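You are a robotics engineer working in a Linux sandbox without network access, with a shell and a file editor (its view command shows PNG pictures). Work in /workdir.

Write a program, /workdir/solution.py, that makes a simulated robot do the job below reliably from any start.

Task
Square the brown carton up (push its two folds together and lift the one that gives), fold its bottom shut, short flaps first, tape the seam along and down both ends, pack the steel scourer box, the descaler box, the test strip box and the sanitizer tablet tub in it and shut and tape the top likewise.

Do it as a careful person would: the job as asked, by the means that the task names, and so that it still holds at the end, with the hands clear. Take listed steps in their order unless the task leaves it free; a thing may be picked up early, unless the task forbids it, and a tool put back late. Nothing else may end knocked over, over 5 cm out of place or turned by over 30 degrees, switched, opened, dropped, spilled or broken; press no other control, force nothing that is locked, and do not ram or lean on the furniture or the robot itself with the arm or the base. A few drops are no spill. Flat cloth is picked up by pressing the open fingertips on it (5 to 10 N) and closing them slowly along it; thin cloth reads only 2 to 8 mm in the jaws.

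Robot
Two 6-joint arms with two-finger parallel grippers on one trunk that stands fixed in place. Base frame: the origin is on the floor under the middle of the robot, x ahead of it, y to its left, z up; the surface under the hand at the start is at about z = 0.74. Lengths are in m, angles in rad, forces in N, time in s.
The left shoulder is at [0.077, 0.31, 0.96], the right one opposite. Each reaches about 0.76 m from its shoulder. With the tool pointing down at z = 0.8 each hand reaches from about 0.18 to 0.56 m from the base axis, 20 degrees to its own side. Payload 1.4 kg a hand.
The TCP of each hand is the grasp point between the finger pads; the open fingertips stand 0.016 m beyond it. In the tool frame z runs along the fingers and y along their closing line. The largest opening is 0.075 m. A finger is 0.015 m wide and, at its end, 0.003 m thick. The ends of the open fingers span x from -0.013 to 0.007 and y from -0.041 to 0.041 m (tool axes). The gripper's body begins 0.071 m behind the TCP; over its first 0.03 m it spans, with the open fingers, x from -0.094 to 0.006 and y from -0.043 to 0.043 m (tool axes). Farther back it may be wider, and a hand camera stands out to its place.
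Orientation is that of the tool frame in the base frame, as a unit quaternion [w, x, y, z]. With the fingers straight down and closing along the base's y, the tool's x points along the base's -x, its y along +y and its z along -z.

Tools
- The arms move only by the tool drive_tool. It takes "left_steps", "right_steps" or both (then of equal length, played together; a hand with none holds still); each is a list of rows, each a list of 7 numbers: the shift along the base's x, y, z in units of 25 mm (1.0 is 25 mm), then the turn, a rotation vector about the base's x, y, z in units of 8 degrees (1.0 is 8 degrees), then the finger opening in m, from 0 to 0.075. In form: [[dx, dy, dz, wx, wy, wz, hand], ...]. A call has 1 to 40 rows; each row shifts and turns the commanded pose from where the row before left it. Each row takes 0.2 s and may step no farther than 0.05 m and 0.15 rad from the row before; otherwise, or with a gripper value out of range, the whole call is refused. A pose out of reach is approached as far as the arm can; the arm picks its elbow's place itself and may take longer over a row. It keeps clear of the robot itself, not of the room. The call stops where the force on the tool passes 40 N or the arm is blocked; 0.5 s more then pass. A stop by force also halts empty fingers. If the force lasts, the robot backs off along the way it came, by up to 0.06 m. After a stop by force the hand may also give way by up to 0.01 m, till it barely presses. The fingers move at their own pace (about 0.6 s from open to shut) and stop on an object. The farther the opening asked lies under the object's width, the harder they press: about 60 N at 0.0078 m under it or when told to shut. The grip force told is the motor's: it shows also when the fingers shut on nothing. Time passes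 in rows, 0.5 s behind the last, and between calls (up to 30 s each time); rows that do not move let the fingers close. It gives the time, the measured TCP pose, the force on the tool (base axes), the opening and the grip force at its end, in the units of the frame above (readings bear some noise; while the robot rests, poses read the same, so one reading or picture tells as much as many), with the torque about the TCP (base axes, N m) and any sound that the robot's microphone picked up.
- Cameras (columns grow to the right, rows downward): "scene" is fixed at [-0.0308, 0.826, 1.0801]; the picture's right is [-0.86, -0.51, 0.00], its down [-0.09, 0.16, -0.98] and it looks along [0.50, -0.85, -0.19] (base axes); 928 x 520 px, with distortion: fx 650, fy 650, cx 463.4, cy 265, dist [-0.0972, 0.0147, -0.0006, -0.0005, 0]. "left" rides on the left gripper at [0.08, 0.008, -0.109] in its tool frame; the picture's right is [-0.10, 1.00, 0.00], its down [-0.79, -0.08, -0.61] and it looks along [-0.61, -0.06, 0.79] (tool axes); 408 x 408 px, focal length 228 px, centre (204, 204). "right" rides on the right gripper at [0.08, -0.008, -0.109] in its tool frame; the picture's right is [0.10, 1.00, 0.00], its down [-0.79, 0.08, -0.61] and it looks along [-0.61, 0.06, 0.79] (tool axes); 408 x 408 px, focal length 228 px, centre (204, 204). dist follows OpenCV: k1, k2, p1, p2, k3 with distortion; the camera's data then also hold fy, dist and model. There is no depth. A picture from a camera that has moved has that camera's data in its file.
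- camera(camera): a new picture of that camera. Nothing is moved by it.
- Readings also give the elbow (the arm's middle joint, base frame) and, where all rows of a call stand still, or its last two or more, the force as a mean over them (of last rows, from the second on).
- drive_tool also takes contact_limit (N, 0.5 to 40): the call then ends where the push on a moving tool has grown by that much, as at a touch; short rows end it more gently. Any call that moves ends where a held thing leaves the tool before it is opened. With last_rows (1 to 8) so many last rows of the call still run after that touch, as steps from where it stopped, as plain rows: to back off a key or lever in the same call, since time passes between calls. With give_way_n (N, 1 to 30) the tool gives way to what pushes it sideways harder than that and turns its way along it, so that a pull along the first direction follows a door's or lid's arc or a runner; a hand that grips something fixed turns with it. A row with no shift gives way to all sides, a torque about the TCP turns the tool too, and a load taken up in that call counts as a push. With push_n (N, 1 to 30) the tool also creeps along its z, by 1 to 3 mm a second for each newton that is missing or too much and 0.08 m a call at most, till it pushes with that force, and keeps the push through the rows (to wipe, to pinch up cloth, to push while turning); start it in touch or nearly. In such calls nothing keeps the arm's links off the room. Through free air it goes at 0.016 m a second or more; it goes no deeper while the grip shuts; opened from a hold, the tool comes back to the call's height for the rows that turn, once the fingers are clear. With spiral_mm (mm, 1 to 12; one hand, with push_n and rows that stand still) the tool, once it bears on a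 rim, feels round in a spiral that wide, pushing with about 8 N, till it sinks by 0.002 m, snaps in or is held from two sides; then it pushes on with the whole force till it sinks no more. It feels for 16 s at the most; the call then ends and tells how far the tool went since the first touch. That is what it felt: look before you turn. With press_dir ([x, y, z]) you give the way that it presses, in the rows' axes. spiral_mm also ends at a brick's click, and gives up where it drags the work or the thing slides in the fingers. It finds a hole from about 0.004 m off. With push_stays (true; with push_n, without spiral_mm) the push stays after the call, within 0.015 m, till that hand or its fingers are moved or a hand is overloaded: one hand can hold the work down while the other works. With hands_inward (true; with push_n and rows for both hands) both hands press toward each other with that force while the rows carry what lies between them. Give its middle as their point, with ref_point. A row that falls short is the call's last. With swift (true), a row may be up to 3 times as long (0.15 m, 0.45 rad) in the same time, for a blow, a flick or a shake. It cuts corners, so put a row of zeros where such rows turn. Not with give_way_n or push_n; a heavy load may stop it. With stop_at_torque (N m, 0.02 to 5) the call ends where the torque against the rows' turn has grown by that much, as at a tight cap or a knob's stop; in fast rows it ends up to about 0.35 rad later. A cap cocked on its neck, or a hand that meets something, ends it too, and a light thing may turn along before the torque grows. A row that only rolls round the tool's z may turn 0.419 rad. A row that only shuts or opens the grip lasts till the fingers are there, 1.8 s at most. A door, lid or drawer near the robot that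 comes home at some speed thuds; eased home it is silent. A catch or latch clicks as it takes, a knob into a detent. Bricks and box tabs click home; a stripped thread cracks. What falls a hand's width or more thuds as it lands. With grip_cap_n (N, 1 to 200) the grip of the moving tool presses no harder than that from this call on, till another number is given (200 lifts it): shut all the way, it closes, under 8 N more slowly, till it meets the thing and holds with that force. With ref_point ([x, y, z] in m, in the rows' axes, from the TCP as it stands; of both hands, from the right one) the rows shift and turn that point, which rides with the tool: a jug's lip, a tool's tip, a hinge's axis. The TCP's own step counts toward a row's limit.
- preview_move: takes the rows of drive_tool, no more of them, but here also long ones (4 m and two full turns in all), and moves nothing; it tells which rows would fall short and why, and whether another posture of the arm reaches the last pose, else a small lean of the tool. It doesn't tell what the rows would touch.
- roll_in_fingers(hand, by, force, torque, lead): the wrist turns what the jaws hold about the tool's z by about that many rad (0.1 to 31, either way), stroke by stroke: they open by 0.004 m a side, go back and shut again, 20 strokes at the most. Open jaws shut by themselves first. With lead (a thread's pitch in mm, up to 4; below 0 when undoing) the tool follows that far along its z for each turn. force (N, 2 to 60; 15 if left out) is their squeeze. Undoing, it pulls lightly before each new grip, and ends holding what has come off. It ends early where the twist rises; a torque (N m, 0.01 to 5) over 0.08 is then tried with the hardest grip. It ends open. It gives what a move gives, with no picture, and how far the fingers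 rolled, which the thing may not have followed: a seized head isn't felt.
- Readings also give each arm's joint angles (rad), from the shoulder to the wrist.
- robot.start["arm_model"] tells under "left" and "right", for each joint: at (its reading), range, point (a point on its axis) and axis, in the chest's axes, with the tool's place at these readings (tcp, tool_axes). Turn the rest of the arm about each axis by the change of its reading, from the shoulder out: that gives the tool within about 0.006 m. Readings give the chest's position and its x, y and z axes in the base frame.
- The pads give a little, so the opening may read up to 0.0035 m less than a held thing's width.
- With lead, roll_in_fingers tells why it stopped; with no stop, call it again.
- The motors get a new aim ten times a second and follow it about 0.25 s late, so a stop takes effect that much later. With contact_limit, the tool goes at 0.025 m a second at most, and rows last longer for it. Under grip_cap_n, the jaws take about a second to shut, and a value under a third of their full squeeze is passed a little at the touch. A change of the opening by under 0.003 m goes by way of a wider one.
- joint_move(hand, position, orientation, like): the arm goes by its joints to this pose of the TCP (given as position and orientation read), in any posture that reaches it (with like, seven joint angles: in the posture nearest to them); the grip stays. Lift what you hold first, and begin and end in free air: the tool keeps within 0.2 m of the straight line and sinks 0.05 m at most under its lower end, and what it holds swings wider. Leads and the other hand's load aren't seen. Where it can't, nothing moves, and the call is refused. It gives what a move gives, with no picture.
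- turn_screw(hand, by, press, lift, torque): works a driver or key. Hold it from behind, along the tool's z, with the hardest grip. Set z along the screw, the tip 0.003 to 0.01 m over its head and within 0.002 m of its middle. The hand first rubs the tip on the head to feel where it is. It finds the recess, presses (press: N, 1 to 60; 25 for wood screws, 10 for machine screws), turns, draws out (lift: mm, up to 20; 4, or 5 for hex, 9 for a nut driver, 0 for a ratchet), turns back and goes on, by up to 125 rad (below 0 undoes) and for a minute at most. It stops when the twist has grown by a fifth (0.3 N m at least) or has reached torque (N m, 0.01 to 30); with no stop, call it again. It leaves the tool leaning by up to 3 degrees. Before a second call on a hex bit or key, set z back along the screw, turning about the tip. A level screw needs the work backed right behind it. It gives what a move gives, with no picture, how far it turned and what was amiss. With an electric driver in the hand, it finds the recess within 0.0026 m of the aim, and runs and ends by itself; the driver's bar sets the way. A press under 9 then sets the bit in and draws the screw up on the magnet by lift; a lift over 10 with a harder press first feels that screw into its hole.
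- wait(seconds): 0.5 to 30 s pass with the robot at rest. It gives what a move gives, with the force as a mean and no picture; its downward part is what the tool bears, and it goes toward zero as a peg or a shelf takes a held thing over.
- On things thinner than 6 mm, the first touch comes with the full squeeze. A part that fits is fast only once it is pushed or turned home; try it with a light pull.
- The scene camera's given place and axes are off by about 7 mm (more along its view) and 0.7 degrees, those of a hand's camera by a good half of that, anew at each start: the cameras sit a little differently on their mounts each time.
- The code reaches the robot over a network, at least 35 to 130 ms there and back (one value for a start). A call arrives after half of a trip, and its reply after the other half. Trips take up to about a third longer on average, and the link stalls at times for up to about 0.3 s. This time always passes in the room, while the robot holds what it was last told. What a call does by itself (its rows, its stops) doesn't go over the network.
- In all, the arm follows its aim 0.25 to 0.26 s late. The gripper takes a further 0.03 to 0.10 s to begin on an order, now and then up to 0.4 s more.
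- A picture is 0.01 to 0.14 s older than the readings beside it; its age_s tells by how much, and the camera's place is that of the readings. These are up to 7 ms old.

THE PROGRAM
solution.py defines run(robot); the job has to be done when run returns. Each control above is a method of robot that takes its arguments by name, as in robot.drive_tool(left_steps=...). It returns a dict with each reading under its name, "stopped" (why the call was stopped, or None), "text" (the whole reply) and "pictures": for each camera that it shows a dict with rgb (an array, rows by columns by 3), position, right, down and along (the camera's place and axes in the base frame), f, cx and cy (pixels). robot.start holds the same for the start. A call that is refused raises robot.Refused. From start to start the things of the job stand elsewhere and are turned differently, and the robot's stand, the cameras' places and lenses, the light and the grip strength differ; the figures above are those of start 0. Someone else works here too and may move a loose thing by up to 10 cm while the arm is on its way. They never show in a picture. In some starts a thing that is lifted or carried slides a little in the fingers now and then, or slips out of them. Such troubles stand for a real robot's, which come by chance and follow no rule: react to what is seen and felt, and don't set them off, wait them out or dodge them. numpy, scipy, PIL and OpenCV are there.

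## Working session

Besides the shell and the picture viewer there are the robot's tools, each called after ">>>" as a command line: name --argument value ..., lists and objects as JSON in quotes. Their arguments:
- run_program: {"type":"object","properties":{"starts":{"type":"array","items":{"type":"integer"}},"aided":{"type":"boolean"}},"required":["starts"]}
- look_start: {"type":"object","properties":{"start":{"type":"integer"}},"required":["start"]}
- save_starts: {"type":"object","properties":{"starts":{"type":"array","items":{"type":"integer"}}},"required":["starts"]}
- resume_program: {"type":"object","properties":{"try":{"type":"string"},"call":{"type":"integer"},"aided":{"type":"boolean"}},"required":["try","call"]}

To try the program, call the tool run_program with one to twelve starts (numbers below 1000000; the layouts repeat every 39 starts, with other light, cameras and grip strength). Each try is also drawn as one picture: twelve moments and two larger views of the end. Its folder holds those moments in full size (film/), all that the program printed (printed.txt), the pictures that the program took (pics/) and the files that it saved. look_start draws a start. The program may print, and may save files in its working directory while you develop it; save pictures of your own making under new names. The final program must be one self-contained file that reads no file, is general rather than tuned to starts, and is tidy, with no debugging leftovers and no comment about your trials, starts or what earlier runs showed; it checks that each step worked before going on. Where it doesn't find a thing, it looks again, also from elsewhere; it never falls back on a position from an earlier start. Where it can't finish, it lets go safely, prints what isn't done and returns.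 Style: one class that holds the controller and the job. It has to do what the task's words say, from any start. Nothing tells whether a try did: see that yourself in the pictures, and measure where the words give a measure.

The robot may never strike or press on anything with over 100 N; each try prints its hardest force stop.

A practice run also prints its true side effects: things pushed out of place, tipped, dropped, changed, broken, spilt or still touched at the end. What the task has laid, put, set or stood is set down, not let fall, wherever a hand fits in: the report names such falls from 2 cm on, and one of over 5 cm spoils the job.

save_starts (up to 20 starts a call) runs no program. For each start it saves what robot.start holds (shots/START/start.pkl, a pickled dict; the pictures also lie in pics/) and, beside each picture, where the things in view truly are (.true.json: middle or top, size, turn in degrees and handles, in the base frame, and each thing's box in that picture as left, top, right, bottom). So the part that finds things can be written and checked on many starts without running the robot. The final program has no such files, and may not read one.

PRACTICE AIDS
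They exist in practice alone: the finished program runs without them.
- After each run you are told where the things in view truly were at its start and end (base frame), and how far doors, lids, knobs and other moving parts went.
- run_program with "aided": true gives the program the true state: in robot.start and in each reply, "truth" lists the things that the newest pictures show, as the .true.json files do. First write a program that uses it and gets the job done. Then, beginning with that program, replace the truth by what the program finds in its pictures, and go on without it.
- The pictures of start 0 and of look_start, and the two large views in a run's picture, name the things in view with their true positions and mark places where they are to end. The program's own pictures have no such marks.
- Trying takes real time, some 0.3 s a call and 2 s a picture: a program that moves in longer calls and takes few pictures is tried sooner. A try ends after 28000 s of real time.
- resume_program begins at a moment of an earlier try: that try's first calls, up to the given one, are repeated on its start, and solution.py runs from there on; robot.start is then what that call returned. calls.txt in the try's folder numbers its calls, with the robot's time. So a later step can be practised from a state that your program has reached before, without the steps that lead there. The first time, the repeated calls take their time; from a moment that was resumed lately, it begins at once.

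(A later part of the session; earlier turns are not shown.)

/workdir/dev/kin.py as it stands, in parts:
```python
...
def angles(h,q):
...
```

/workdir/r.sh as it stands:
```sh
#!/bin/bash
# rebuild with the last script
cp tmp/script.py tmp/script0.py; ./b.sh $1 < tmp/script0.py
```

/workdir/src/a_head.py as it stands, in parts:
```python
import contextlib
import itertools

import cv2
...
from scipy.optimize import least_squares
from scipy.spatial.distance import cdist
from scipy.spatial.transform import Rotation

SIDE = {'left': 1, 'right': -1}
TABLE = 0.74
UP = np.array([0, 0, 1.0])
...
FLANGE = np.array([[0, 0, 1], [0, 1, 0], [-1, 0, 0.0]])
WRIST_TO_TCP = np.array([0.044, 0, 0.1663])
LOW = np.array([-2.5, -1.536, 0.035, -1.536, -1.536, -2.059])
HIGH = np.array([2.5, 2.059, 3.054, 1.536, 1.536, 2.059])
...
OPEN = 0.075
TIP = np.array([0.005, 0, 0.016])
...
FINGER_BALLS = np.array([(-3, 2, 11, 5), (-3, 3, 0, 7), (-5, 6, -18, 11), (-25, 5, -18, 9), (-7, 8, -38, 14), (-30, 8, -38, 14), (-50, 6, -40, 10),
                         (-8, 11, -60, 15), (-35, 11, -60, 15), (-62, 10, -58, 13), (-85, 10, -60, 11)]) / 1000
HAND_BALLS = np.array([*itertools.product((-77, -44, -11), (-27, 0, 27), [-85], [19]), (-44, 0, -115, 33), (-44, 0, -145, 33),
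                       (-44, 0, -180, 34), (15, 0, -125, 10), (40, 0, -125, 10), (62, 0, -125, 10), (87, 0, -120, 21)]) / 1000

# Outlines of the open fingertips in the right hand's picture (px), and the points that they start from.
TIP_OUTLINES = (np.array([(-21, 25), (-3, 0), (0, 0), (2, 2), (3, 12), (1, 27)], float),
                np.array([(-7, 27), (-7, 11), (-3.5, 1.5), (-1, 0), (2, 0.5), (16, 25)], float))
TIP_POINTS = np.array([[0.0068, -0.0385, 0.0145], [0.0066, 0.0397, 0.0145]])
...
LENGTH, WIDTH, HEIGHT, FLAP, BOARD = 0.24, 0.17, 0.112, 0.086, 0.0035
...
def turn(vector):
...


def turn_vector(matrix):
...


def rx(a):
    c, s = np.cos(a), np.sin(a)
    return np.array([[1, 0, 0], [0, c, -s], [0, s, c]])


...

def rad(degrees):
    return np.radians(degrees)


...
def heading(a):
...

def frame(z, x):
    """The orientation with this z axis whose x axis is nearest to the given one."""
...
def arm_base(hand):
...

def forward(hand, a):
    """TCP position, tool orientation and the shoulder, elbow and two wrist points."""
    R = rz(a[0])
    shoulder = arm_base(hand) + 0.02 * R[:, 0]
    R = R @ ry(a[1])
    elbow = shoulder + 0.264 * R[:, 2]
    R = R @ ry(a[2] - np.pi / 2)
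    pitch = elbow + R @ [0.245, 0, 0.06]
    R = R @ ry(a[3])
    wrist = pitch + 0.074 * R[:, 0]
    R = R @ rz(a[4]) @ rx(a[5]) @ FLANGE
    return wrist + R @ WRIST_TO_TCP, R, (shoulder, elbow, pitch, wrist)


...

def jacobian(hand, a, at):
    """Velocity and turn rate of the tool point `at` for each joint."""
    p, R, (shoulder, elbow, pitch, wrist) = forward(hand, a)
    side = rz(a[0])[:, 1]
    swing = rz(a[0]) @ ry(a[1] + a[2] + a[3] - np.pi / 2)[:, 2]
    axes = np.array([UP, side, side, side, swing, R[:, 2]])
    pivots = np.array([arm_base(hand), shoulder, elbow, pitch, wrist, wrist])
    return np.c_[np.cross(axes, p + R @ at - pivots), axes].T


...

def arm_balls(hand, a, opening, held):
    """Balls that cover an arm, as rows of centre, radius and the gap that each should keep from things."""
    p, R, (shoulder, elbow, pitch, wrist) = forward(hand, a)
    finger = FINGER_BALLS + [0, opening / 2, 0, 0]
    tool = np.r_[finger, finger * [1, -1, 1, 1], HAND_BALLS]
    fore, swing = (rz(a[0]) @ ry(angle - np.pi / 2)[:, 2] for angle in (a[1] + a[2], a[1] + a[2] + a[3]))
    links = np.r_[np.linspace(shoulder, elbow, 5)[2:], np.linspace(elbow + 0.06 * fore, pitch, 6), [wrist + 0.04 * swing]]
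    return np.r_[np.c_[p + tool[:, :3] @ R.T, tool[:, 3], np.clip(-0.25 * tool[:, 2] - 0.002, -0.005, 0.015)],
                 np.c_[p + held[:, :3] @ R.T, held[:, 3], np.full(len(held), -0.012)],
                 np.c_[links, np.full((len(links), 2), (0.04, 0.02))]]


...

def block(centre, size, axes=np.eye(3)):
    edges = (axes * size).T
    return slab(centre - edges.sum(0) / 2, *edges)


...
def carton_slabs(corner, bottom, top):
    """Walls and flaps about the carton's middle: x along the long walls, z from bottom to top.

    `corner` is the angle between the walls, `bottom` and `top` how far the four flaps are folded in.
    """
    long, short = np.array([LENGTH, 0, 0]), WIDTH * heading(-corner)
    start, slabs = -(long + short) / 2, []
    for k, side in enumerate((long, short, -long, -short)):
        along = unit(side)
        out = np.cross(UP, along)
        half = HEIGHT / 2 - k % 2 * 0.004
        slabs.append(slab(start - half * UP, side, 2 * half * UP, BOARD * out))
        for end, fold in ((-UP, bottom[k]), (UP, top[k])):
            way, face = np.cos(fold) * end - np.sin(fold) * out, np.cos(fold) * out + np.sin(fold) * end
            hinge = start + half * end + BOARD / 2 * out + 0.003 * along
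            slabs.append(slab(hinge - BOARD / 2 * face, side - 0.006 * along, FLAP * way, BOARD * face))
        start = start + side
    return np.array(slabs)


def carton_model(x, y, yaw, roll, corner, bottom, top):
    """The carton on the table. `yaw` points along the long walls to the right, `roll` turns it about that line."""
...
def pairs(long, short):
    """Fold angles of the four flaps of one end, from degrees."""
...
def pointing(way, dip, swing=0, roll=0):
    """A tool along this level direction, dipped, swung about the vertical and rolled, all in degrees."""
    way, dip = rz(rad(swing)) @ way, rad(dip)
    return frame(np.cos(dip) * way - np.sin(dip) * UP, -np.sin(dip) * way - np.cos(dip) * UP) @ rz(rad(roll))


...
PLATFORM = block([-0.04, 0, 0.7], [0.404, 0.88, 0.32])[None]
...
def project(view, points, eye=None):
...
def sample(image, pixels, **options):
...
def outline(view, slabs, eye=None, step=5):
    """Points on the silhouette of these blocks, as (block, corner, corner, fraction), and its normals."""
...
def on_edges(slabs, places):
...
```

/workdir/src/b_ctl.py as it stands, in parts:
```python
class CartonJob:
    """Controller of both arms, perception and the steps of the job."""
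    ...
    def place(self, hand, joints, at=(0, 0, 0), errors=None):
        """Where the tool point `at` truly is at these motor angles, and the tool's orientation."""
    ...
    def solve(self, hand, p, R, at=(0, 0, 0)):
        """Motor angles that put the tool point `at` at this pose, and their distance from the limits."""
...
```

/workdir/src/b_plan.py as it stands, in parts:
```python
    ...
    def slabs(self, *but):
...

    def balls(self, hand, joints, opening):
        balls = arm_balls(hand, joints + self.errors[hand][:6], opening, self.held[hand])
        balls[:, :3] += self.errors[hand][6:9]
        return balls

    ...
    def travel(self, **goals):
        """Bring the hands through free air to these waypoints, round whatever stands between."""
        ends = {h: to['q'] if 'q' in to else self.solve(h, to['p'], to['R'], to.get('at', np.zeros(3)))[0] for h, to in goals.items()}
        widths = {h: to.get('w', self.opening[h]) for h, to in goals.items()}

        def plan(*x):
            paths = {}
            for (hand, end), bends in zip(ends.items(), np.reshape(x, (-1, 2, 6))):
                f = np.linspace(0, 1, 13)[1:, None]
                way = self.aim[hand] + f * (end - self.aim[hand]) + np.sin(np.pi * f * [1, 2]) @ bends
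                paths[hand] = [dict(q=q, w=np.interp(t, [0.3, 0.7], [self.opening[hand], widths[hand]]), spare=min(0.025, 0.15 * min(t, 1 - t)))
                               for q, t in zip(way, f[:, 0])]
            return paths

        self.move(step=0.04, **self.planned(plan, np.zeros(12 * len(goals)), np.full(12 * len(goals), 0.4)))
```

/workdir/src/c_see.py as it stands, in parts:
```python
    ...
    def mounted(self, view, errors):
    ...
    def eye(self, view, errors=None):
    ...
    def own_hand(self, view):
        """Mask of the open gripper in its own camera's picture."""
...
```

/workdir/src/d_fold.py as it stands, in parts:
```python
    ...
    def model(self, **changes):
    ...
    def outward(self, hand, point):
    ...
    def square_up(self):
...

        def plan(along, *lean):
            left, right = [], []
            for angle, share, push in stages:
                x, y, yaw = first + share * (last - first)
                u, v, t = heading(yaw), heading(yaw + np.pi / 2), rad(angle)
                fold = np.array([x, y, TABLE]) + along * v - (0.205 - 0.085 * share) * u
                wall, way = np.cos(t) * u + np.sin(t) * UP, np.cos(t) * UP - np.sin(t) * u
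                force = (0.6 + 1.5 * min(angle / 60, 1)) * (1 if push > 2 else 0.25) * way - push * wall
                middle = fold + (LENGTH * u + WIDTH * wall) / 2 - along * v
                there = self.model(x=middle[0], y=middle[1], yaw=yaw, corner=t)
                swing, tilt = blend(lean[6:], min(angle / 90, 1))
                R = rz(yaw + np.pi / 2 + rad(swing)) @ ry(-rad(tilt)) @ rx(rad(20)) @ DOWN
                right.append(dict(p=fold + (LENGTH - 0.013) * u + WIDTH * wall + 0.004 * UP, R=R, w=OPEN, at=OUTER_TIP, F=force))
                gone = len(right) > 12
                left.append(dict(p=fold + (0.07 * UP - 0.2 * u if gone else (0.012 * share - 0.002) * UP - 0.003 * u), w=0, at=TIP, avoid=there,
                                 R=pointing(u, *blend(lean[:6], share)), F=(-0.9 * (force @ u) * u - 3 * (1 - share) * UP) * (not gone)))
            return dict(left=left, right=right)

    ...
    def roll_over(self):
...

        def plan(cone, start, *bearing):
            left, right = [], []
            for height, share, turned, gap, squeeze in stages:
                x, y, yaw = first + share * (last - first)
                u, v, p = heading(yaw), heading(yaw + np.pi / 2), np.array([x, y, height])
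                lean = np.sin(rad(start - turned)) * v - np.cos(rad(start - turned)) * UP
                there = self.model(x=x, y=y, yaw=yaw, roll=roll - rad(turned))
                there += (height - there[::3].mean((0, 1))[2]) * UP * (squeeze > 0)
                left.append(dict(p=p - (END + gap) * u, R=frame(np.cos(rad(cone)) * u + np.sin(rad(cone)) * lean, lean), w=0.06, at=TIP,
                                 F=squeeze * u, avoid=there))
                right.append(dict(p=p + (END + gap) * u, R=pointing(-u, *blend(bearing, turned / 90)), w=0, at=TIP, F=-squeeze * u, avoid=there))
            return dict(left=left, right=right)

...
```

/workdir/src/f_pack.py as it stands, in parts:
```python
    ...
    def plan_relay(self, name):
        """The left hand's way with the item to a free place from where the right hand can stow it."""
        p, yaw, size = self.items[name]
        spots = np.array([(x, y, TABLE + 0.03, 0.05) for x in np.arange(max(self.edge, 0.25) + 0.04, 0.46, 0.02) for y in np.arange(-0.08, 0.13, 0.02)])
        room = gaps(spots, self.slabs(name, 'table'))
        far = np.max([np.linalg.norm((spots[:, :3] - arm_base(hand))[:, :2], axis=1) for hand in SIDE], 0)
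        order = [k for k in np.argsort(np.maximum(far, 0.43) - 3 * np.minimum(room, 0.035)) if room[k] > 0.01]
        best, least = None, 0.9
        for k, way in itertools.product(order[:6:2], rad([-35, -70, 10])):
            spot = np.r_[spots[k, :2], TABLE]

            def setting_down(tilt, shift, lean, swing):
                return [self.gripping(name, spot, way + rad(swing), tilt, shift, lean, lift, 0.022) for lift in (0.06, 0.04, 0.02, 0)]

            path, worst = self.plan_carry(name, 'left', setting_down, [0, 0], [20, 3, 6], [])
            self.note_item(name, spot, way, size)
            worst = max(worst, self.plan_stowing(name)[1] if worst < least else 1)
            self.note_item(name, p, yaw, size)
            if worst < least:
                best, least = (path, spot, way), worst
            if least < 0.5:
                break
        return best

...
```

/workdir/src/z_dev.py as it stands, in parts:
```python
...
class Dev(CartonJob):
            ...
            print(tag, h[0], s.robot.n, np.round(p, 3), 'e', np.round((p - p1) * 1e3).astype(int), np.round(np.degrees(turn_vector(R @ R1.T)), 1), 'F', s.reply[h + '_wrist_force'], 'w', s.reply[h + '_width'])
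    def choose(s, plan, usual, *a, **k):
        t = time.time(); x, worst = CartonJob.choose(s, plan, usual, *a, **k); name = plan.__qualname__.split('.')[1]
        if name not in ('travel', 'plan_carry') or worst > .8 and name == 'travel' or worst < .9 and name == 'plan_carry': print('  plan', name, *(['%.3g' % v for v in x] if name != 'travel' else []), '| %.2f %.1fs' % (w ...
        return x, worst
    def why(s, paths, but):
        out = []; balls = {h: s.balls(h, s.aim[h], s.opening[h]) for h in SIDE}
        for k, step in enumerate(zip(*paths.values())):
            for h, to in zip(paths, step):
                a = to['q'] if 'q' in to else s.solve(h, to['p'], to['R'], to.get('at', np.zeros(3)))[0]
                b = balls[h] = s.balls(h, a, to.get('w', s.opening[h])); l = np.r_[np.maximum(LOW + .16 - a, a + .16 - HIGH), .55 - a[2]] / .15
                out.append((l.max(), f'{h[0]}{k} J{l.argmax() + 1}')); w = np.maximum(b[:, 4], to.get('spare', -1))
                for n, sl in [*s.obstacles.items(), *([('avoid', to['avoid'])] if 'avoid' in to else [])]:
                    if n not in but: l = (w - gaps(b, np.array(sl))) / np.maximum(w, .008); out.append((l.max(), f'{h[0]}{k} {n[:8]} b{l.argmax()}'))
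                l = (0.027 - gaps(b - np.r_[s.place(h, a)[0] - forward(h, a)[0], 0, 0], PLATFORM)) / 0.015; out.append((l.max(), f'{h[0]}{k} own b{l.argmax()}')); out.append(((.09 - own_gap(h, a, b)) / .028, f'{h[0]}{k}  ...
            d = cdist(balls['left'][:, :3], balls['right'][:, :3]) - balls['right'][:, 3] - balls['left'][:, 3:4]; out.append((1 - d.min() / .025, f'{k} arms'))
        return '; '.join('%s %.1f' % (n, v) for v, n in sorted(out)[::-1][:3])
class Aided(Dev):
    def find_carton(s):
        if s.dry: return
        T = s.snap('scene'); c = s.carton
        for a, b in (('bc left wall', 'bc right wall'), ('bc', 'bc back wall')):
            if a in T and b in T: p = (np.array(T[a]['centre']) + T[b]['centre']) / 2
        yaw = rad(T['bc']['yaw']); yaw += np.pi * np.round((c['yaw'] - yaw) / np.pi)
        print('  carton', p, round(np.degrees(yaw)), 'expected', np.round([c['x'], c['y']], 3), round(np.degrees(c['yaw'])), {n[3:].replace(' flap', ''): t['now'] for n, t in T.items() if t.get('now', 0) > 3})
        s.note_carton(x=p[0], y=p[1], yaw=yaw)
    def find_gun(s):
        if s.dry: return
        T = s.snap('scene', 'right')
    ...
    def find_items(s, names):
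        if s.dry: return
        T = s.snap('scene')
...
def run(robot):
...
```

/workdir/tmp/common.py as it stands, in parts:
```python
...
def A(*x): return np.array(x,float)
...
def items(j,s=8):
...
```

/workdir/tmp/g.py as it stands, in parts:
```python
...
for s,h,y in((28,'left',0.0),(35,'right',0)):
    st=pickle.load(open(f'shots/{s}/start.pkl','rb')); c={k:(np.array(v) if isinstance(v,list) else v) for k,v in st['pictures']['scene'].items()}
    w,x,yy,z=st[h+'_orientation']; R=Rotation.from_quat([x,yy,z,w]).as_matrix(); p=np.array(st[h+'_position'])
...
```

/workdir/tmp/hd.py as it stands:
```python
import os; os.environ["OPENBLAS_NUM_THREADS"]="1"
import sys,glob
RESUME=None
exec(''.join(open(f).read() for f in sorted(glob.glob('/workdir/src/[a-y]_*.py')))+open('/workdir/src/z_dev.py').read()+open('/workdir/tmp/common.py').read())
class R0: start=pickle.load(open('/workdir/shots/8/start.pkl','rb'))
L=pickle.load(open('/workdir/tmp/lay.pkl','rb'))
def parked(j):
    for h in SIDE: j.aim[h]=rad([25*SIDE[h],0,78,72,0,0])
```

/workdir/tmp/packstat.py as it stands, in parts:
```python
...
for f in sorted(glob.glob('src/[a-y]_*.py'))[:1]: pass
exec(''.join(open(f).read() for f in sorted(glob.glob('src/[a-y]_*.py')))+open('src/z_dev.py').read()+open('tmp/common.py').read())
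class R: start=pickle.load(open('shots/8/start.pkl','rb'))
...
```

```bash
cd /workdir && ls runs | tr '\n' ' '; grep -l "err.pkl','wb'" tmp/*.py dev/*.py; for f in $(grep -l "err.pkl','wb'" tmp/*.py); do cat $f; done; for r in 023_start8 024_start8 022_start8; do [ -f runs/$r/solution.py ] && echo == $r && sed -n '/^def script/,/^def run/p' runs/$r/solution.py | head -40; done
```

```text
002_start1 004_start8 005_start8 006_start8 007_start3 008_start8 009_start8 010_start8 011_start8 012_start8 013_start8 014_start8 015_start8 016_start8 017_start3 017_start5 017_start8 018_start8 019_start8 020_start8 021_start8 022_start8 023_start8 024_start3 024_start8 025_start8 026_start8 027_start8 028_start8 029_start8 030_start8 031_start8 032_start8 033_start8 034_start8 035_start8 036_start8 037_start8 038_start8 039_start8 040_start8 041_start8 042_start8 043_start8 044_start8 045_start8 046_start8 047_start8 048_start8 049_start8 050_start8 051_start8 052_start8 053_start8 054_start8 055_start8 tmp/cal5.py
import sys,pickle,time; sys.path.insert(0,'/workdir/dev')
exec(''.join(open(f'src/{n}.py').read() for n in ('a_head','b_ctl','c_see')))
np.set_printoptions(precision=1,suppress=True,linewidth=200)
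D=pickle.load(open('tmp/cal6.pkl','rb'))
class R_: pass
def A(*x): return np.array(x,float)
ERR={}
for s,(S,F,flat) in D.items():
    r=R_(); r.start=pickle.load(open(f'shots/{s}/start.pkl','rb')); j=CartonJob(r)
    for sub in (S[1::4],S[2::4],S):
        j.errors={h:np.zeros(15) for h in SIDE}
        x,res=j.adjust(sub,F[::4],flat); print(s,'flat err',(x-flat)*[1e3,1e3,57.3],'res',np.median(res).round(1),res.max().round(1),*[np.degrees(e[:6]) for e in j.errors.values()])
    ERR[s]=j.errors
    if s==8:
        old={'left':rad([.5,.6,.4,-.8,-1.2,.3,.06,-.05,-.09,.14,.02,-.03]),'right':rad([-1.1,2.5,-3.3,4.1,2.1,-1.8,-1.27,-2.63,-1.37,-1.68,-.1,.1])}
        for h,at,p,R in (('right',A(0,-.0375,.016),A(.396,-.473,.744),rx(rad(20))@DOWN),('left',TIP,A(.39,-.035,.737),rx(rad(-30))@ry(rad(-22))@DOWN),('right',TIP*0,A(.329,-.557,.764),ry(rad(-25))@DOWN)):
            e=old[h]; a=(inverse(h,p-R@at,R)-e[:6]+e[6:]*A(0,.2,1.7,1,0,0))/(1+e[6:]); print(h,j.place(h,a,at)[0]*1e3)
pickle.dump(ERR,open('tmp/err.pkl','wb'))
== 023_start8
def script(j):
    OT=A(0,-.0375,.016); x=.39
    RL=Rx(-30)@Ry(-22)@DOWN; RR=Rx(20)@DOWN
    j.move(right=dict(p=[x,-.475,.785],R=RR,w=OPEN,at=OT),left=dict(p=[x,-.036,.79],R=RL,w=0,at=TIP))
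    j.move(right=dict(p=[x,-.475,.734],at=OT),left=dict(p=[x,-.036,.732],at=TIP),step=.005)
    j.move(right=dict(F=[0,0,-3],at=OT),left=dict(F=[0,0,-4],at=TIP))
    j.st('touch','right',at=OT); j.st('touch','left',at=TIP)
    z0=j.pose('right',OT)[0][2]; j.snap('right','left')
    yC=-.452
    for dz in (.002,.004,.006,.008,.010):
        j.move(right=dict(p=[x,yC-.015,z0+dz],at=OT,F=[0,0,0]),step=.005); j.settle('right'); 
        j.move(right=dict(p=[x,yC+.008,z0+dz],at=OT),step=.004); a=j.pose('right',OT)[0]
        j.move(right=dict(F=[0,7,0],at=OT)); b=j.pose('right',OT)[0]; yC=b[1]
        j.move(right=dict(p=[x,yC,z0+dz],F=[0,12,0],at=OT),left=dict(F=[0,-10,-5],at=TIP)); c=j.pose('right',OT)[0]
        j.move(right=dict(p=[x,yC,z0+dz+.012],at=OT),step=.005)
        print('dz',dz,np.round(a-[0,0,z0],4),np.round(b-[0,0,z0],4),np.round(c-[0,0,z0],4),end=' ')
        for F in (14,18,22):
            ok=j.move(right=[dict(F=[0,F,0],at=OT),{},{}],left=dict(F=[0,-F+2,-5],at=TIP))
            j.robot.camera(camera='right'); T=j.things(); print('%.0fN:%.1f'%(-j.reply['right_wrist_force'][1],180-T['bc back wall']['now']),end=' ')
            if T['bc back wall']['now']<175 or not ok: break
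        print(j.robot.n,np.round(j.pose('right',OT)[0]-[0,0,z0],4),np.round(j.pose('left',TIP)[0],4),T['bc back wall']['centre'])
        if not ok: break
        j.move(right=dict(F=[0,3,0],at=OT),left=dict(F=[0,0,-4],at=TIP))
        j.move(right=[dict(p=[x,yC,z0+dz],at=OT),dict(p=[x,yC-.015,z0+dz],at=OT,F=[0,0,0])],step=.01)
== 024_start8
def script(j):
    global LAG
    LAG=LAG*0; log=[]
    for q in ([0,10,95,70,0,0],[15,40,70,45,20,30],[-10,-25,130,60,-30,-40],[10,25,80,10,40,60],[0,55,45,30,-20,0],[5,-5,100,-30,0,0]):
        q=rad(q); Q={'left':q*[-1,1,1,1,-1,-1],'right':q}
        if forward('right',q)[0][2]<.84: print('low',q,forward('right',q)[0]); continue
        for k,d in enumerate((-5,0,-.7,-1.4,-2.1,-2.8,-3.5,-7,-6.3,-5.6,-4.9,-4.2,-3.5,0,0)):
            sg=A(1,-1,-1,-1,1,1)
            j.move(**{h:dict(q=Q[h]+rad(d)*sg) for h in SIDE},rows=2)
            for h in SIDE: log.append((h,k,j.aim[h],j.read_joints(h),j.reply[h+'_wrist_force'],j.reply[h+'_ft_torque']))
    pickle.dump(log,open('fr.pkl','wb'))
== 022_start8
def script(j):
    P=A(.37,-.12,.7503)
    for w,at in ((0,TIP),):
      for a,b in ((0,0),(-15,0),(-30,0),(-45,0),(-60,0),(0,-15),(0,-30),(0,-45),(0,15),(0,30),(15,0),(30,0)):
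        R=Rz(-50)@Rx(a)@Ry(b)@DOWN
        if j.solve('left',P,R,at)[1]<0: print(a,b,'no'); continue
        j.move(left=dict(p=P+[0,0,.025],R=R,w=w,at=at))
        j.move(left=dict(p=P+[0,0,-.004],at=at),step=.005)
        p,Rr=j.pose('left',at); f=j.reply['left_wrist_force']
        j.move(left=dict(F=[0,0,-5],at=at),step=.005)
        p2,Rr=j.pose('left',at)
        print(a,b,np.round((p-P)*1e3,1),f,np.round((p2-P)*1e3,1),j.reply['left_wrist_force'],np.round(Rr[2,:2],2))
        j.move(left=dict(p=P+[0,0,.025],at=at,F=[0,0,0]))
```

```bash
cd /workdir && sed -n '/^def run/,$p' runs/017_start8/solution.py | head -50; cat tmp/cal4.py 2>/dev/null | head -40; python3 mont.py tmp/m.png 0.6 6 $(ls runs/017_start8/pics/*_right.png | head -12) $(ls runs/017_start8/pics/*_left.png | head -12); cat mont.py
```

```text
def run(robot):
    b=Bot(robot); rng=np.random.default_rng(1)
    c=np.array([t for t in robot.start['truth'] if t['name']=='brown carton'][0]['centre'])+[0,-.085,0]
    park={h:np.array([.5*SIDE[h],-.3,1.3,1.1,0,0]) for h in SIDE}
    for h in SIDE:
        b.goq(**park)
        for k in range(20):
            for tr in range(200):
                a=sample(h,rng,c); a0=ik(h,*b.des[h])
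                P=np.array([fk(h,a0+(a-a0)*f)[0] for f in np.linspace(0,1,12)])
                if P[:,2].min()>.89 and P[:,0].max()<.54: break
            b.goq(**{h:a},step=.09); b.snap(h); b.log[-1]['hand']=h
    b.save()
import sys,pickle; sys.path.insert(0,'/workdir/dev')
exec(open('src/a_head.py').read())
np.set_printoptions(precision=4,suppress=True,linewidth=200)
from vis0 import load
for h in SIDE:
    X=[]
    for s in range(39):
        c=load(f'shots/{s}/pics/000_{h}.png'); c['hand']=h; t=find_fingertips(c)
        if t is not None: X.append(t)
    X=np.array(X); m=np.median(X,0); ok=np.abs(X-m).max((1,2))<16; m=X[ok].mean(0); print(h,len(X),ok.sum(),m,X[ok].std(0), np.linalg.norm(X[ok,0]-X[ok,1],axis=1).mean(),np.linalg.norm(X[ok,0]-X[ok,1],axis=1).std())
    S=pickle.load(open(f'shots/38/start.pkl','rb')); w,x,y,z=S[h+'_orientation']; R=Rotation.from_quat([x,y,z,w]).as_matrix()
    c['eye']=np.array([.0801,.0079*SIDE[h],-.1096]),R.T@np.c_[c['right'],c['down'],c['along']]
    print(project(c,TIP_POINTS*[1,-SIDE[h],1]))
import sys,glob
from PIL import Image, ImageDraw
# mont.py out scale cols files...
out,sc,cols=sys.argv[1],float(sys.argv[2]),int(sys.argv[3])
ims=[(f,Image.open(f).convert('RGB')) for f in sys.argv[4:]]
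ims=[(f,(i.rotate(180) if i.size[0]==i.size[1] else i)) for f,i in ims]
H=int(max(i.size[1] for f,i in ims)*sc)
ims=[(f,i.resize((int(i.size[0]*sc),int(i.size[1]*sc)),Image.LANCZOS)) for f,i in ims]
rows=[ims[k:k+cols] for k in range(0,len(ims),cols)]
W=Image.new('RGB',(max(sum(i.size[0] for f,i in r) for r in rows),sum(max(i.size[1] for f,i in r) for r in rows)))
y=0
for r in rows:
    x=0
    for f,i in r:
        W.paste(i,(x,y)); ImageDraw.Draw(W).text((x+3,y+3),f.split('/')[-1][:-4],fill=(255,255,0)); x+=i.size[0]
    y+=max(i.size[1] for f,i in r)
W.save(out)
```

View /workdir/tmp/m.png

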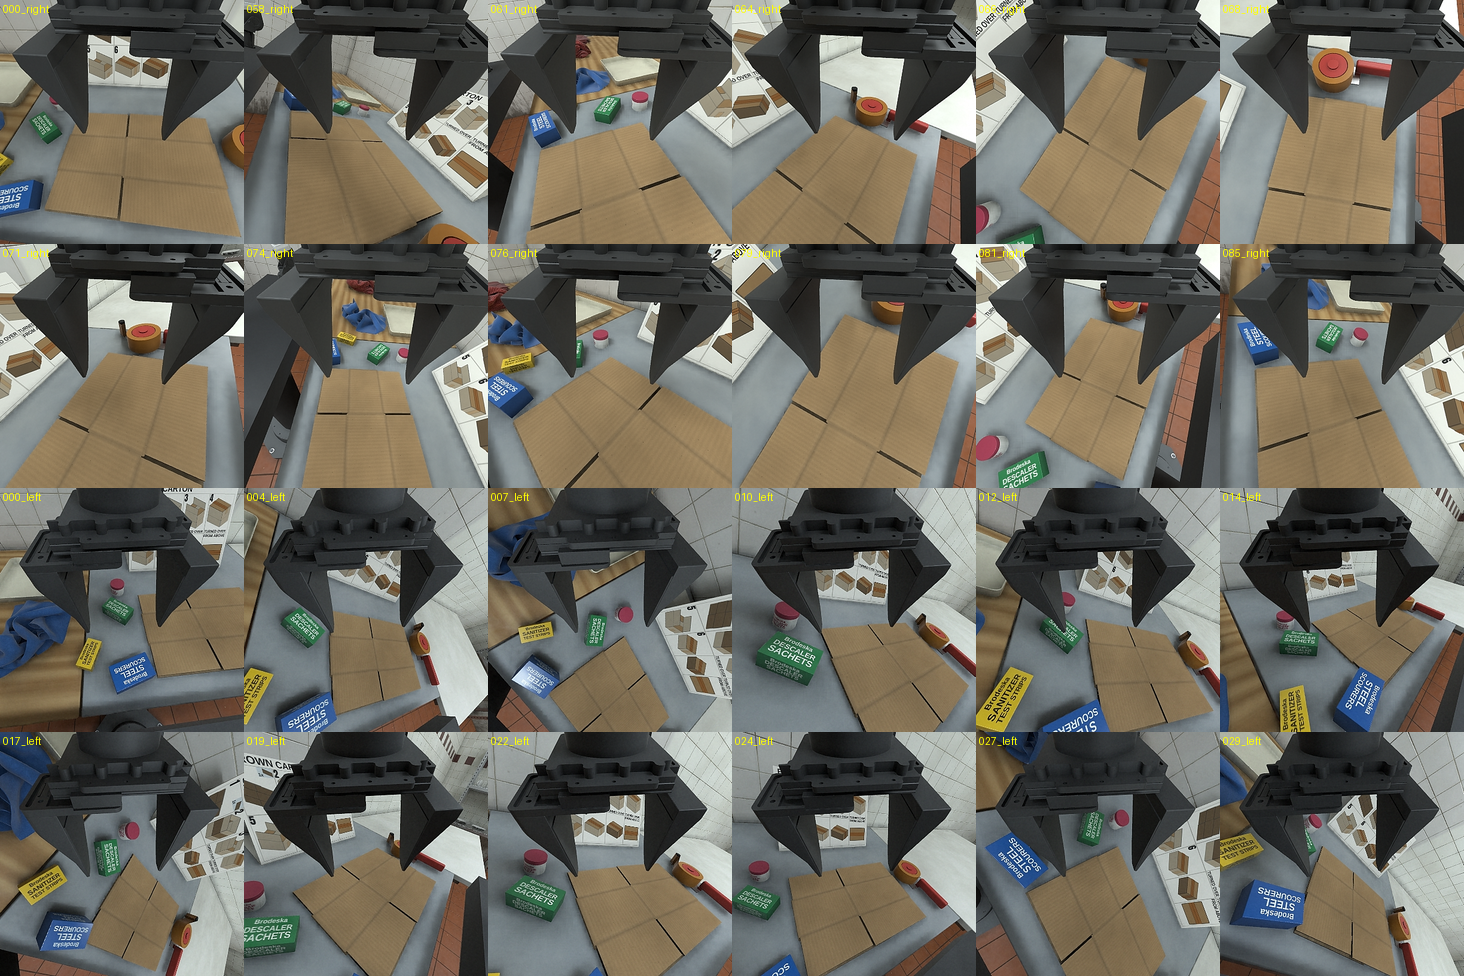

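```bash
cd /workdir && cp -r src src_old_1820 && python3 - <<'E'
s=open('src/a_head.py').read()
a=s.index("def rx(a):"); b=s.index("def rad(degrees)")
s=s[:a]+'''def axis_turn(axis, angle):
    R = np.zeros(np.shape(angle) + (3, 3))
    i, k = (axis + 1) % 3, (axis + 2) % 3
    R[..., axis, axis] = 1
    R[..., i, i] = R[..., k, k] = np.cos(angle)
    R[..., k, i] = np.sin(angle)
    R[..., i, k] = -R[..., k, i]
    return R


rx, ry, rz = (functools.partial(axis_turn, axis) for axis in range(3))


'''+s[b:]
s=s.replace("import contextlib\n","import contextlib\nimport functools\n")
a=s.index("def forward("); b=s.index("def jacobian(")
s=s[:a]+'''def forward(hand, joints):
    """TCP position, tool orientation and the shoulder, elbow and two wrist points, for one or many sets of joint angles."""
    a = joints.T
    swung = rz(a[0])
    upper, fore, last = (swung @ ry(angle) for angle in (a[1], a[1] + a[2] - np.pi / 2, a[1] + a[2] + a[3] - np.pi / 2))
    shoulder = arm_base(hand) + 0.02 * swung[..., 0]
    elbow = shoulder + 0.264 * upper[..., 2]
    pitch = elbow + fore @ [0.245, 0, 0.06]
    wrist = pitch + 0.074 * last[..., 0]
    R = last @ rz(a[4]) @ rx(a[5]) @ FLANGE
    return wrist + R @ WRIST_TO_TCP, R, (shoulder, elbow, pitch, wrist, fore[..., 2], last[..., 2])


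def inverse(hand, p, R):
    """Joint angles for one or many TCP poses. If a pose is too far away, the elbow bends backward."""
    x, y, z = (p - R @ WRIST_TO_TCP - arm_base(hand)).T
    yaw = np.arctan2(y, x)
    M = np.moveaxis(rz(-yaw) @ R @ FLANGE.T, (-2, -1), (0, 1))
    pitch = np.arctan2(-M[2, 0], M[0, 0])
    pitch += 2 * np.pi * (pitch < -np.pi / 2)
    r, z = np.hypot(x, y) - 0.02 - 0.074 * np.cos(pitch), z + 0.074 * np.sin(pitch)
    upper, fore = 0.264, np.hypot(0.245, 0.06)
    c = (r * r + z * z - upper ** 2 - fore ** 2) / (2 * upper * fore)
    bend = np.arccos(np.clip(c, -1, 1)) - 3 * np.maximum(c - 1, 0)
    shoulder = np.arctan2(r, z) - np.arctan2(fore * np.sin(bend), upper + fore * np.cos(bend))
    elbow = bend + np.arctan2(0.06, 0.245)
    return np.array([yaw, shoulder, elbow, pitch - shoulder - elbow + np.pi / 2,
                     np.arcsin(np.clip(M[1, 0], -1, 1)), np.arctan2(-M[1, 2], M[1, 1])]).T


'''+s[b:]
s=s.replace('''    p, R, (shoulder, elbow, pitch, wrist) = forward(hand, a)
    side = rz(a[0])[:, 1]
    swing = rz(a[0]) @ ry(a[1] + a[2] + a[3] - np.pi / 2)[:, 2]
''','''    p, R, (shoulder, elbow, pitch, wrist, _, swing) = forward(hand, a)
    side = rz(a[0])[:, 1]
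''')
a=s.index("def arm_balls("); b=s.index("def block(")
s=s[:a]+'''def arm_balls(hand, joints, openings, held):
    """Balls that cover an arm in each of several postures: their centres, their radii and the gap that each should keep."""
    p, R, (shoulder, elbow, pitch, wrist, fore, swing) = forward(hand, joints)
    tool = np.r_[TOOL_BALLS, held]
    spread = np.r_[np.repeat([0.5, -0.5], len(FINGER_BALLS)), np.zeros(len(HAND_BALLS) + len(held))]
    centres = p[:, None] + (tool[:, :3] + np.outer(openings, spread)[..., None] * [0, 1, 0]) @ R.transpose(0, 2, 1)
    links = [shoulder + f * (elbow - shoulder) for f in (0.5, 0.75, 1)] + [wrist + 0.04 * swing]
    links += [pitch + f * (elbow + 0.06 * fore - pitch) for f in np.linspace(0, 1, 6)]
    keep = np.r_[np.clip(-0.25 * TOOL_BALLS[:, 2] - 0.002, -0.005, 0.015), np.full(len(held), -0.012), np.full(len(links), 0.02)]
    return np.concatenate([centres, np.stack(links, 1)], 1), np.r_[tool[:, 3], np.full(len(links), 0.04)], keep


def distances(points, others):
    """From each point to each of the others, in each of several postures."""
    squares = (points ** 2).sum(-1)[..., None] + (others ** 2).sum(-1)[..., None, :] - 2 * points @ others.swapaxes(-1, -2)
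    return np.sqrt(np.abs(squares))


def gaps(points, slabs):
    """The distance of each point from the nearest block. With a leading axis, each set of points has its own blocks."""
    edges = slabs[..., [4, 2, 1], :] - slabs[..., :1, :]
    size = np.linalg.norm(edges, axis=-1, keepdims=True)
    axes = edges / size
    middle = axes @ (slabs[..., 0, :] + slabs[..., 7, :])[..., None] / 2
    along = axes.reshape(*axes.shape[:-3], -1, 3) @ points.swapaxes(-1, -2)
    beyond = np.abs(along.reshape(*along.shape[:-2], -1, 3, along.shape[-1]) - middle) - size / 2
    return (np.sqrt((np.maximum(beyond, 0) ** 2).sum(-2)) + np.minimum(beyond.max(-2), 0)).min(-2)


'''+s[b:]
s=s.replace('''
# Outlines of the open fingertips''','''TOOL_BALLS = np.r_[FINGER_BALLS, FINGER_BALLS * [1, -1, 1, 1], HAND_BALLS]

# Outlines of the open fingertips''')
s=s.replace('''    way, dip = rz(rad(swing)) @ way, rad(dip)
    return frame(np.cos(dip) * way - np.sin(dip) * UP, -np.sin(dip) * way - np.cos(dip) * UP) @ rz(rad(roll))''','''    return rz(np.arctan2(way[1], way[0]) + rad(swing)) @ ry(rad(dip)) @ FLANGE @ rz(rad(roll))''')
s=s.replace("        out = np.cross(UP, along)\n","        out = np.array([-along[1], along[0], 0])\n")
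s=s.replace("from scipy.spatial.distance import cdist\n","")
open('src/a_head.py','w').write(s)

s=open('src/b_plan.py').read()
a=s.index("    def balls("); b=s.index("    def choose(")
s=s[:a]+'''    def balls(self, hand, joints, openings):
        centres, radii, keep = arm_balls(hand, joints + self.errors[hand][:6], openings, self.held[hand])
        return centres + self.errors[hand][6:9], radii, keep

    def postures(self, hand, path):
        """The motor angles at each of these waypoints."""
        if 'q' in path[0]:
            return np.array([to['q'] for to in path])
        p = np.array([to['p'] - to['R'] @ to['at'] if 'at' in to else to['p'] for to in path])
        return inverse(hand, p - self.errors[hand][6:9], np.array([to['R'] for to in path])) - self.errors[hand][:6]

    def shortfalls(self, paths, fixed):
        """By how much these paths lack joint range and clearance: 0 is ample, from 1 on they cannot be run.

        The robot stops short of its platform and its own arms by its readings, so those gaps count without their errors.
        A waypoint's `avoid` holds blocks that stand there at that moment only, `spare` a gap for the fingertips too.
        """
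        lacks, balls = {}, {h: self.balls(h, self.aim[h][None], [self.opening[h]]) for h in SIDE if h not in paths}
        for hand, path in paths.items():
            a = self.postures(hand, path)
            centres, radii, keep = balls[hand] = self.balls(hand, a, [to.get('w', self.opening[hand]) for to in path])
            room, wanted = gaps(centres, fixed), np.maximum(keep, [[to.get('spare', -1)] for to in path])
            if 'avoid' in path[0]:
                room = np.minimum(room, gaps(centres, np.array([to.get('avoid', path[0]['avoid']) for to in path])))
            p, _, (shoulder, elbow, *_) = forward(hand, a)
            as_read = centres - (self.place(hand, a)[0] - p)[:, None]
            own = np.stack([shoulder + f * (elbow - shoulder) for f in np.linspace(0, 1, 7)] + [shoulder - 0.05 * UP, shoulder - 0.1 * UP], 1)
            lacks[hand, 'joints'] = np.c_[np.maximum(LOW + 0.16 - a, a + 0.16 - HIGH), 0.55 - a[:, 2]] / 0.15
            lacks[hand, 'things'] = (wanted + radii - room) / np.maximum(wanted, 0.008)
            lacks[hand, 'platform'] = (0.027 + radii - gaps(as_read, PLATFORM)) / 0.015
            lacks[hand, 'own arm'] = (0.09 - (distances(as_read, own).min(2) - radii)[:, :len(TOOL_BALLS)].min(1)) / 0.028
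            lacks[hand, 'jumps'] = np.abs(np.diff(a, axis=0)) - (9 if 'apart' in path[0] else 1.2)
        (left, left_radii, _), (right, right_radii, _) = balls['left'], balls['right']
        lacks['other arm'] = 1 - ((distances(left, right) - right_radii).min(2) - left_radii) / 0.025
        self.lacks = lacks
        return np.maximum(np.concatenate([lack.ravel() for lack in lacks.values()]), 0)

'''+s[b:]
s=s.replace("ends = {h: to['q'] if 'q' in to else self.solve(h, to['p'], to['R'], to.get('at', np.zeros(3)))[0] for h, to in goals.items()}","ends = {h: self.postures(h, [to])[0] for h, to in goals.items()}")
open('src/b_plan.py','w').write(s)

s=open('src/z_dev.py').read()
a=s.index("    def why("); b=s.index("class Aided")
s=s[:a]+'''    def why(s, paths, but):
        s.shortfalls(paths, s.slabs(*but))
        out = [(l.max(), f'{k if isinstance(k, str) else k[0][0] + " " + k[1]} {[int(i) for i in np.unravel_index(l.argmax(), l.shape)]}') for k, l in s.lacks.items() if l.size]
        return '; '.join('%s %.1f' % (n, v) for v, n in sorted(out)[::-1][:3])
'''+s[b:]
open('src/z_dev.py','w').write(s)

s=open('src/d_fold.py').read()
s=s.replace('''        def plan(along, *lean):
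            left, right = [], []
            for angle, share, push in stages:
                x, y, yaw = first + share * (last - first)
                u, v, t = heading(yaw), heading(yaw + np.pi / 2), rad(angle)
                fold = np.array([x, y, TABLE]) + along * v - (0.205 - 0.085 * share) * u
                wall, way = np.cos(t) * u + np.sin(t) * UP, np.cos(t) * UP - np.sin(t) * u
                force = (0.6 + 1.5 * min(angle / 60, 1)) * (1 if push > 2 else 0.25) * way - push * wall
                middle = fold + (LENGTH * u + WIDTH * wall) / 2 - along * v
                there = self.model(x=middle[0], y=middle[1], yaw=yaw, corner=t)
''','''        model = functools.cache(self.model)

        def plan(along, *lean):
            left, right = [], []
            for angle, share, push in stages:
                x, y, yaw = first + share * (last - first)
                u, v, t = heading(yaw), heading(yaw + np.pi / 2), rad(angle)
                fold = np.array([x, y, TABLE]) - (0.205 - 0.085 * share) * u
                wall, way = np.cos(t) * u + np.sin(t) * UP, np.cos(t) * UP - np.sin(t) * u
                force = (0.6 + 1.5 * min(angle / 60, 1)) * (1 if push > 2 else 0.25) * way - push * wall
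                middle = fold + (LENGTH * u + WIDTH * wall) / 2
                there = model(x=middle[0], y=middle[1], yaw=yaw, corner=t)
                fold += along * v
''')
s=s.replace('''
        def plan(cone, start, *bearing):''','''        model = functools.cache(self.model)

        def plan(cone, start, *bearing):''')
s=s.replace('''                there = self.model(x=x, y=y, yaw=yaw, roll=roll - rad(turned))
                there += (height - there[::3].mean((0, 1))[2]) * UP * (squeeze > 0)
''','''                there = model(x=x, y=y, yaw=yaw, roll=roll - rad(turned))
                there = there + (height - there[::3].mean((0, 1))[2]) * UP * (squeeze > 0)
''')
open('src/d_fold.py','w').write(s)
s=open('src/f_pack.py').read()
s=s.replace("(x, y, TABLE + 0.03, 0.05)","(x, y, TABLE + 0.03)").replace("room = gaps(spots, self.slabs(name, 'table'))","room = gaps(spots, self.slabs(name, 'table')) - 0.05").replace("spots[:, :3] - arm_base","spots - arm_base")
open('src/f_pack.py','w').write(s)
E
./r.sh 8 | grep -v push
```

```text
(array([ 0.378, -0.575,  0.769]), np.float64(0.6981317007977318)) ['table', 'platform', 'leaflet', 'carton', 'gun']
  plan fold_long_flaps -0.031 12.4 -31 12.9 41.1 -21.9 5.27 51.9 -48.6 -16.3 41.8 -44.1 42.1 | 0.16 1.0s 
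  plan hold_flaps 45 0 | 0.00 0.0s 
  plan back_carton 0 0 | 0.00 0.0s 
  plan turn_round 51.4 -40 -60.5 48.3 -10.8 16.9 40.1 53 -20.3 42.4 30.9 72.8 | 0.24 2.6s 
  plan turn_round 49.1 -14 -50.6 49.2 -26.7 -12.7 54.2 42.8 28.5 50.4 6.98 54.9 | 0.25 0.4s 
  plan back_carton 0 0 | 0.00 0.0s 
dry ok 99 calls 230 s {'left': (np.float64(0.2), 296, array([-32.,  70.,  31.,  43., -73.,  66.])), 'right': (np.float64(0.28), 395, array([-25.,   0.,  78.,  72.,   0.,   0.]))}
```

```bash
cd /workdir && cat > tmp/views.py <<'E'
exec(open('/workdir/tmp/hd.py').read())
j=CartonJob(R0); parked(j); rng=np.random.default_rng(0)
CAM=A(.08,0,-.109)
def vp(h,target,dist,dip,swing,roll):
    R=pointing(j.outward(h,target),dip,swing,roll)@ry(rad(15)); return dict(p=target,R=R,at=CAM+dist*ry(rad(-15))[:,2],w=OPEN,spare=.05)
def mk(h,a):
    c=R0.start['pictures'][h]; v=dict(c,hand=h,joints=j.first_joints[h]); p,R,_=forward(h,v['joints'])
    v['mount']=R.T@(c['position']-p),R.T@np.c_[c['right'],c['down'],c['along']]; v['joints']=a; v['eye']=j.eye(v); return v
flats=[A(.35,-.23,rad(-80)),A(.47,-.17,rad(-100))]
j.obstacles['leaflet']=[block(A(.66,-.2,.87),[.193,.6,.265])]; j.obstacles['low']=[block(A(.5,0,.7),[1,2,.2])]
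lee=np.r_[np.tile(np.r_[[0.012] * 3, [0.04] * 3, [0.03] * 3, 0.004, 0.004, 0.006, [0.007] * 3], 2), 0.1, 0.1, 0.3]
def num(f,n): f0=f(np.zeros(n)); return np.array([(f(1e-5*e)-f0)/1e-5 for e in np.eye(n)]).T
def info(h,par,fl):
    to=vp(h,A(*fl[:2],TABLE),*par)
    if j.shortfalls({h:[to]},j.slabs()).max()>.4: return None
    v=mk(h,j.postures(h,[to])[0]); S=carton_model(*fl,-np.pi/2,rad(2),pairs(0,0),pairs(0,0))
    pl,n,px=outline(v,S); ok=sample(j.own_hand(v),px,order=0)==0
    if ok.sum()<70: return None
    P=on_edges(S,pl[ok]); n=n[ok]; p,R=v['eye']
    J=num(lambda x:(project(v,P,(p+x[:3],turn(x[3:])@R))*n).sum(1),6)
    W=np.linalg.cholesky(np.linalg.inv(np.linalg.inv(J.T@J+np.eye(6))/2+np.diag(np.repeat([.001,.004],3)**2))).T
    def f(x):
        e=x[:15] if h=='left' else x[15:30]; q,Q=j.eye(v,e); b=rz(-x[32]); q=b@(q-A(fl[0]+x[30],fl[1]+x[31],0))+A(*fl[:2],0)
        return W@np.r_[q-p,turn_vector(b@Q@R.T)]
    J=num(f,33); return J.T@J
def base():
    def f(x):
        out=[]
        for h,e in zip(SIDE,x[:30].reshape(2,15)):
            v=mk(h,j.first_joints[h]); out.append(project(v,TIP_POINTS*[1,-SIDE[h],1],j.mounted(v,e)).ravel()/.8); out.append(j.place(h,j.first_joints[h],errors=e)[0]/.004)
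        return np.concatenate(out+[x/lee])
    J=num(f,33); return J.T@J
W=[('left',rad(q)) for q in ([-32,70,31,43,-73,66],[-20,30,80,40,-40,10],[-35,45,55,60,-30,0],[-10,20,75,70,0,0],[-50,30,70,50,0,0])]+[('right',rad(q)) for q in ([-25,15,75,70,0,0],[-10,10,100,30,50,0],[20,10,100,50,0,0],[10,30,70,50,40,40],[-35,20,70,60,30,90])]
def g(x):
    out=[]
    for h,a in W: p=j.place(h,a,TIP,errors=x[:15] if h=='left' else x[15:30])[0]; out.append(p-A(x[30],x[31],0)-np.cross(UP*x[32],p-A(.4,-.2,0)))
    return np.concatenate(out)
G=num(g,33); C=[]
for h in SIDE:
    n=0
    while n<250:
        par=np.round([rng.uniform(.26,.46),rng.uniform(40,100),rng.uniform(-60,60),rng.uniform(-110,110)]/A(.02,5,5,10))*A(.02,5,5,10)
        I=[info(h,par,f) for f in flats[:1]]
        if I[0] is None: continue
        I.append(info(h,par,flats[1]))
        if I[1] is not None: C.append((h,par,I)); n+=1
B=base(); cur=[B,B]; sel=[]
def cost(M): return np.mean([np.sqrt(np.trace(G@np.linalg.solve(m,G.T))/len(W)) for m in M])
for k in range(14):
    h=list(SIDE)[k%2]; c=min((c for c in C if c[0]==h and not any(c is d for d in sel)),key=lambda c:cost([m+i for m,i in zip(cur,c[2])])); sel.append(c); cur=[m+i for m,i in zip(cur,c[2])]
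    print(h,c[1],round(cost(cur)*1e3,2),np.degrees(j.postures(h,[vp(h,A(.4,-.2,TABLE),*c[1])])[0]).round())
E
time python3 tmp/views.py
```

```text
left [  0.44  45.   -20.   -80.  ] 12.37 [-23.  31.  80.  54. -42. -27.]
right [  0.34  70.   -10.    50.  ] 4.68 [ -1.   6. 106.  59.  13.  41.]
left [ 0.26 45.   20.   30.  ] 3.61 [-67.  58.  47.  50.  23.   1.]
right [  0.34  40.   -50.   -60.  ] 2.82 [ 57.  35.  87.  76. -41.  44.]
left [  0.42  40.   -40.    30.  ] 2.64 [-37.  16.  96.  40. -26.  78.]
right [ 0.42 40.   45.   10.  ] 2.22 [-29.   2. 107.  75.  35. -83.]
left [  0.42  40.    25.   -70.  ] 2.12 [-59.  -6. 136.   4.   6. -89.]
right [  0.44  55.   -40.    40.  ] 1.97 [ 34. -28. 119.  68. -14.  92.]
left [  0.44  55.   -55.    40.  ] 1.88 [-43.  37.  49.  76. -17. 102.]
right [ 0.38 45.   30.   80.  ] 1.79 [-37.  17. 110.  67.  43. -14.]
left [  0.32  75.    40.   -80.  ] 1.73 [ -49.   42.   63.   56.   -6. -112.]
right [  0.26  60.    55.   -60.  ] 1.66 [  16.  -12.  147.   21.   10. -110.]
left [  0.44  40.   -15.    80.  ] 1.62 [-65. -12. 142.   1.  11.  84.]
right [  0.38  45.   -60.   -10.  ] 1.57 [ 49.  14.  95.  75. -30.  85.]
real	0m10.590s
user	0m10.538s
sys	0m0.040s
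```

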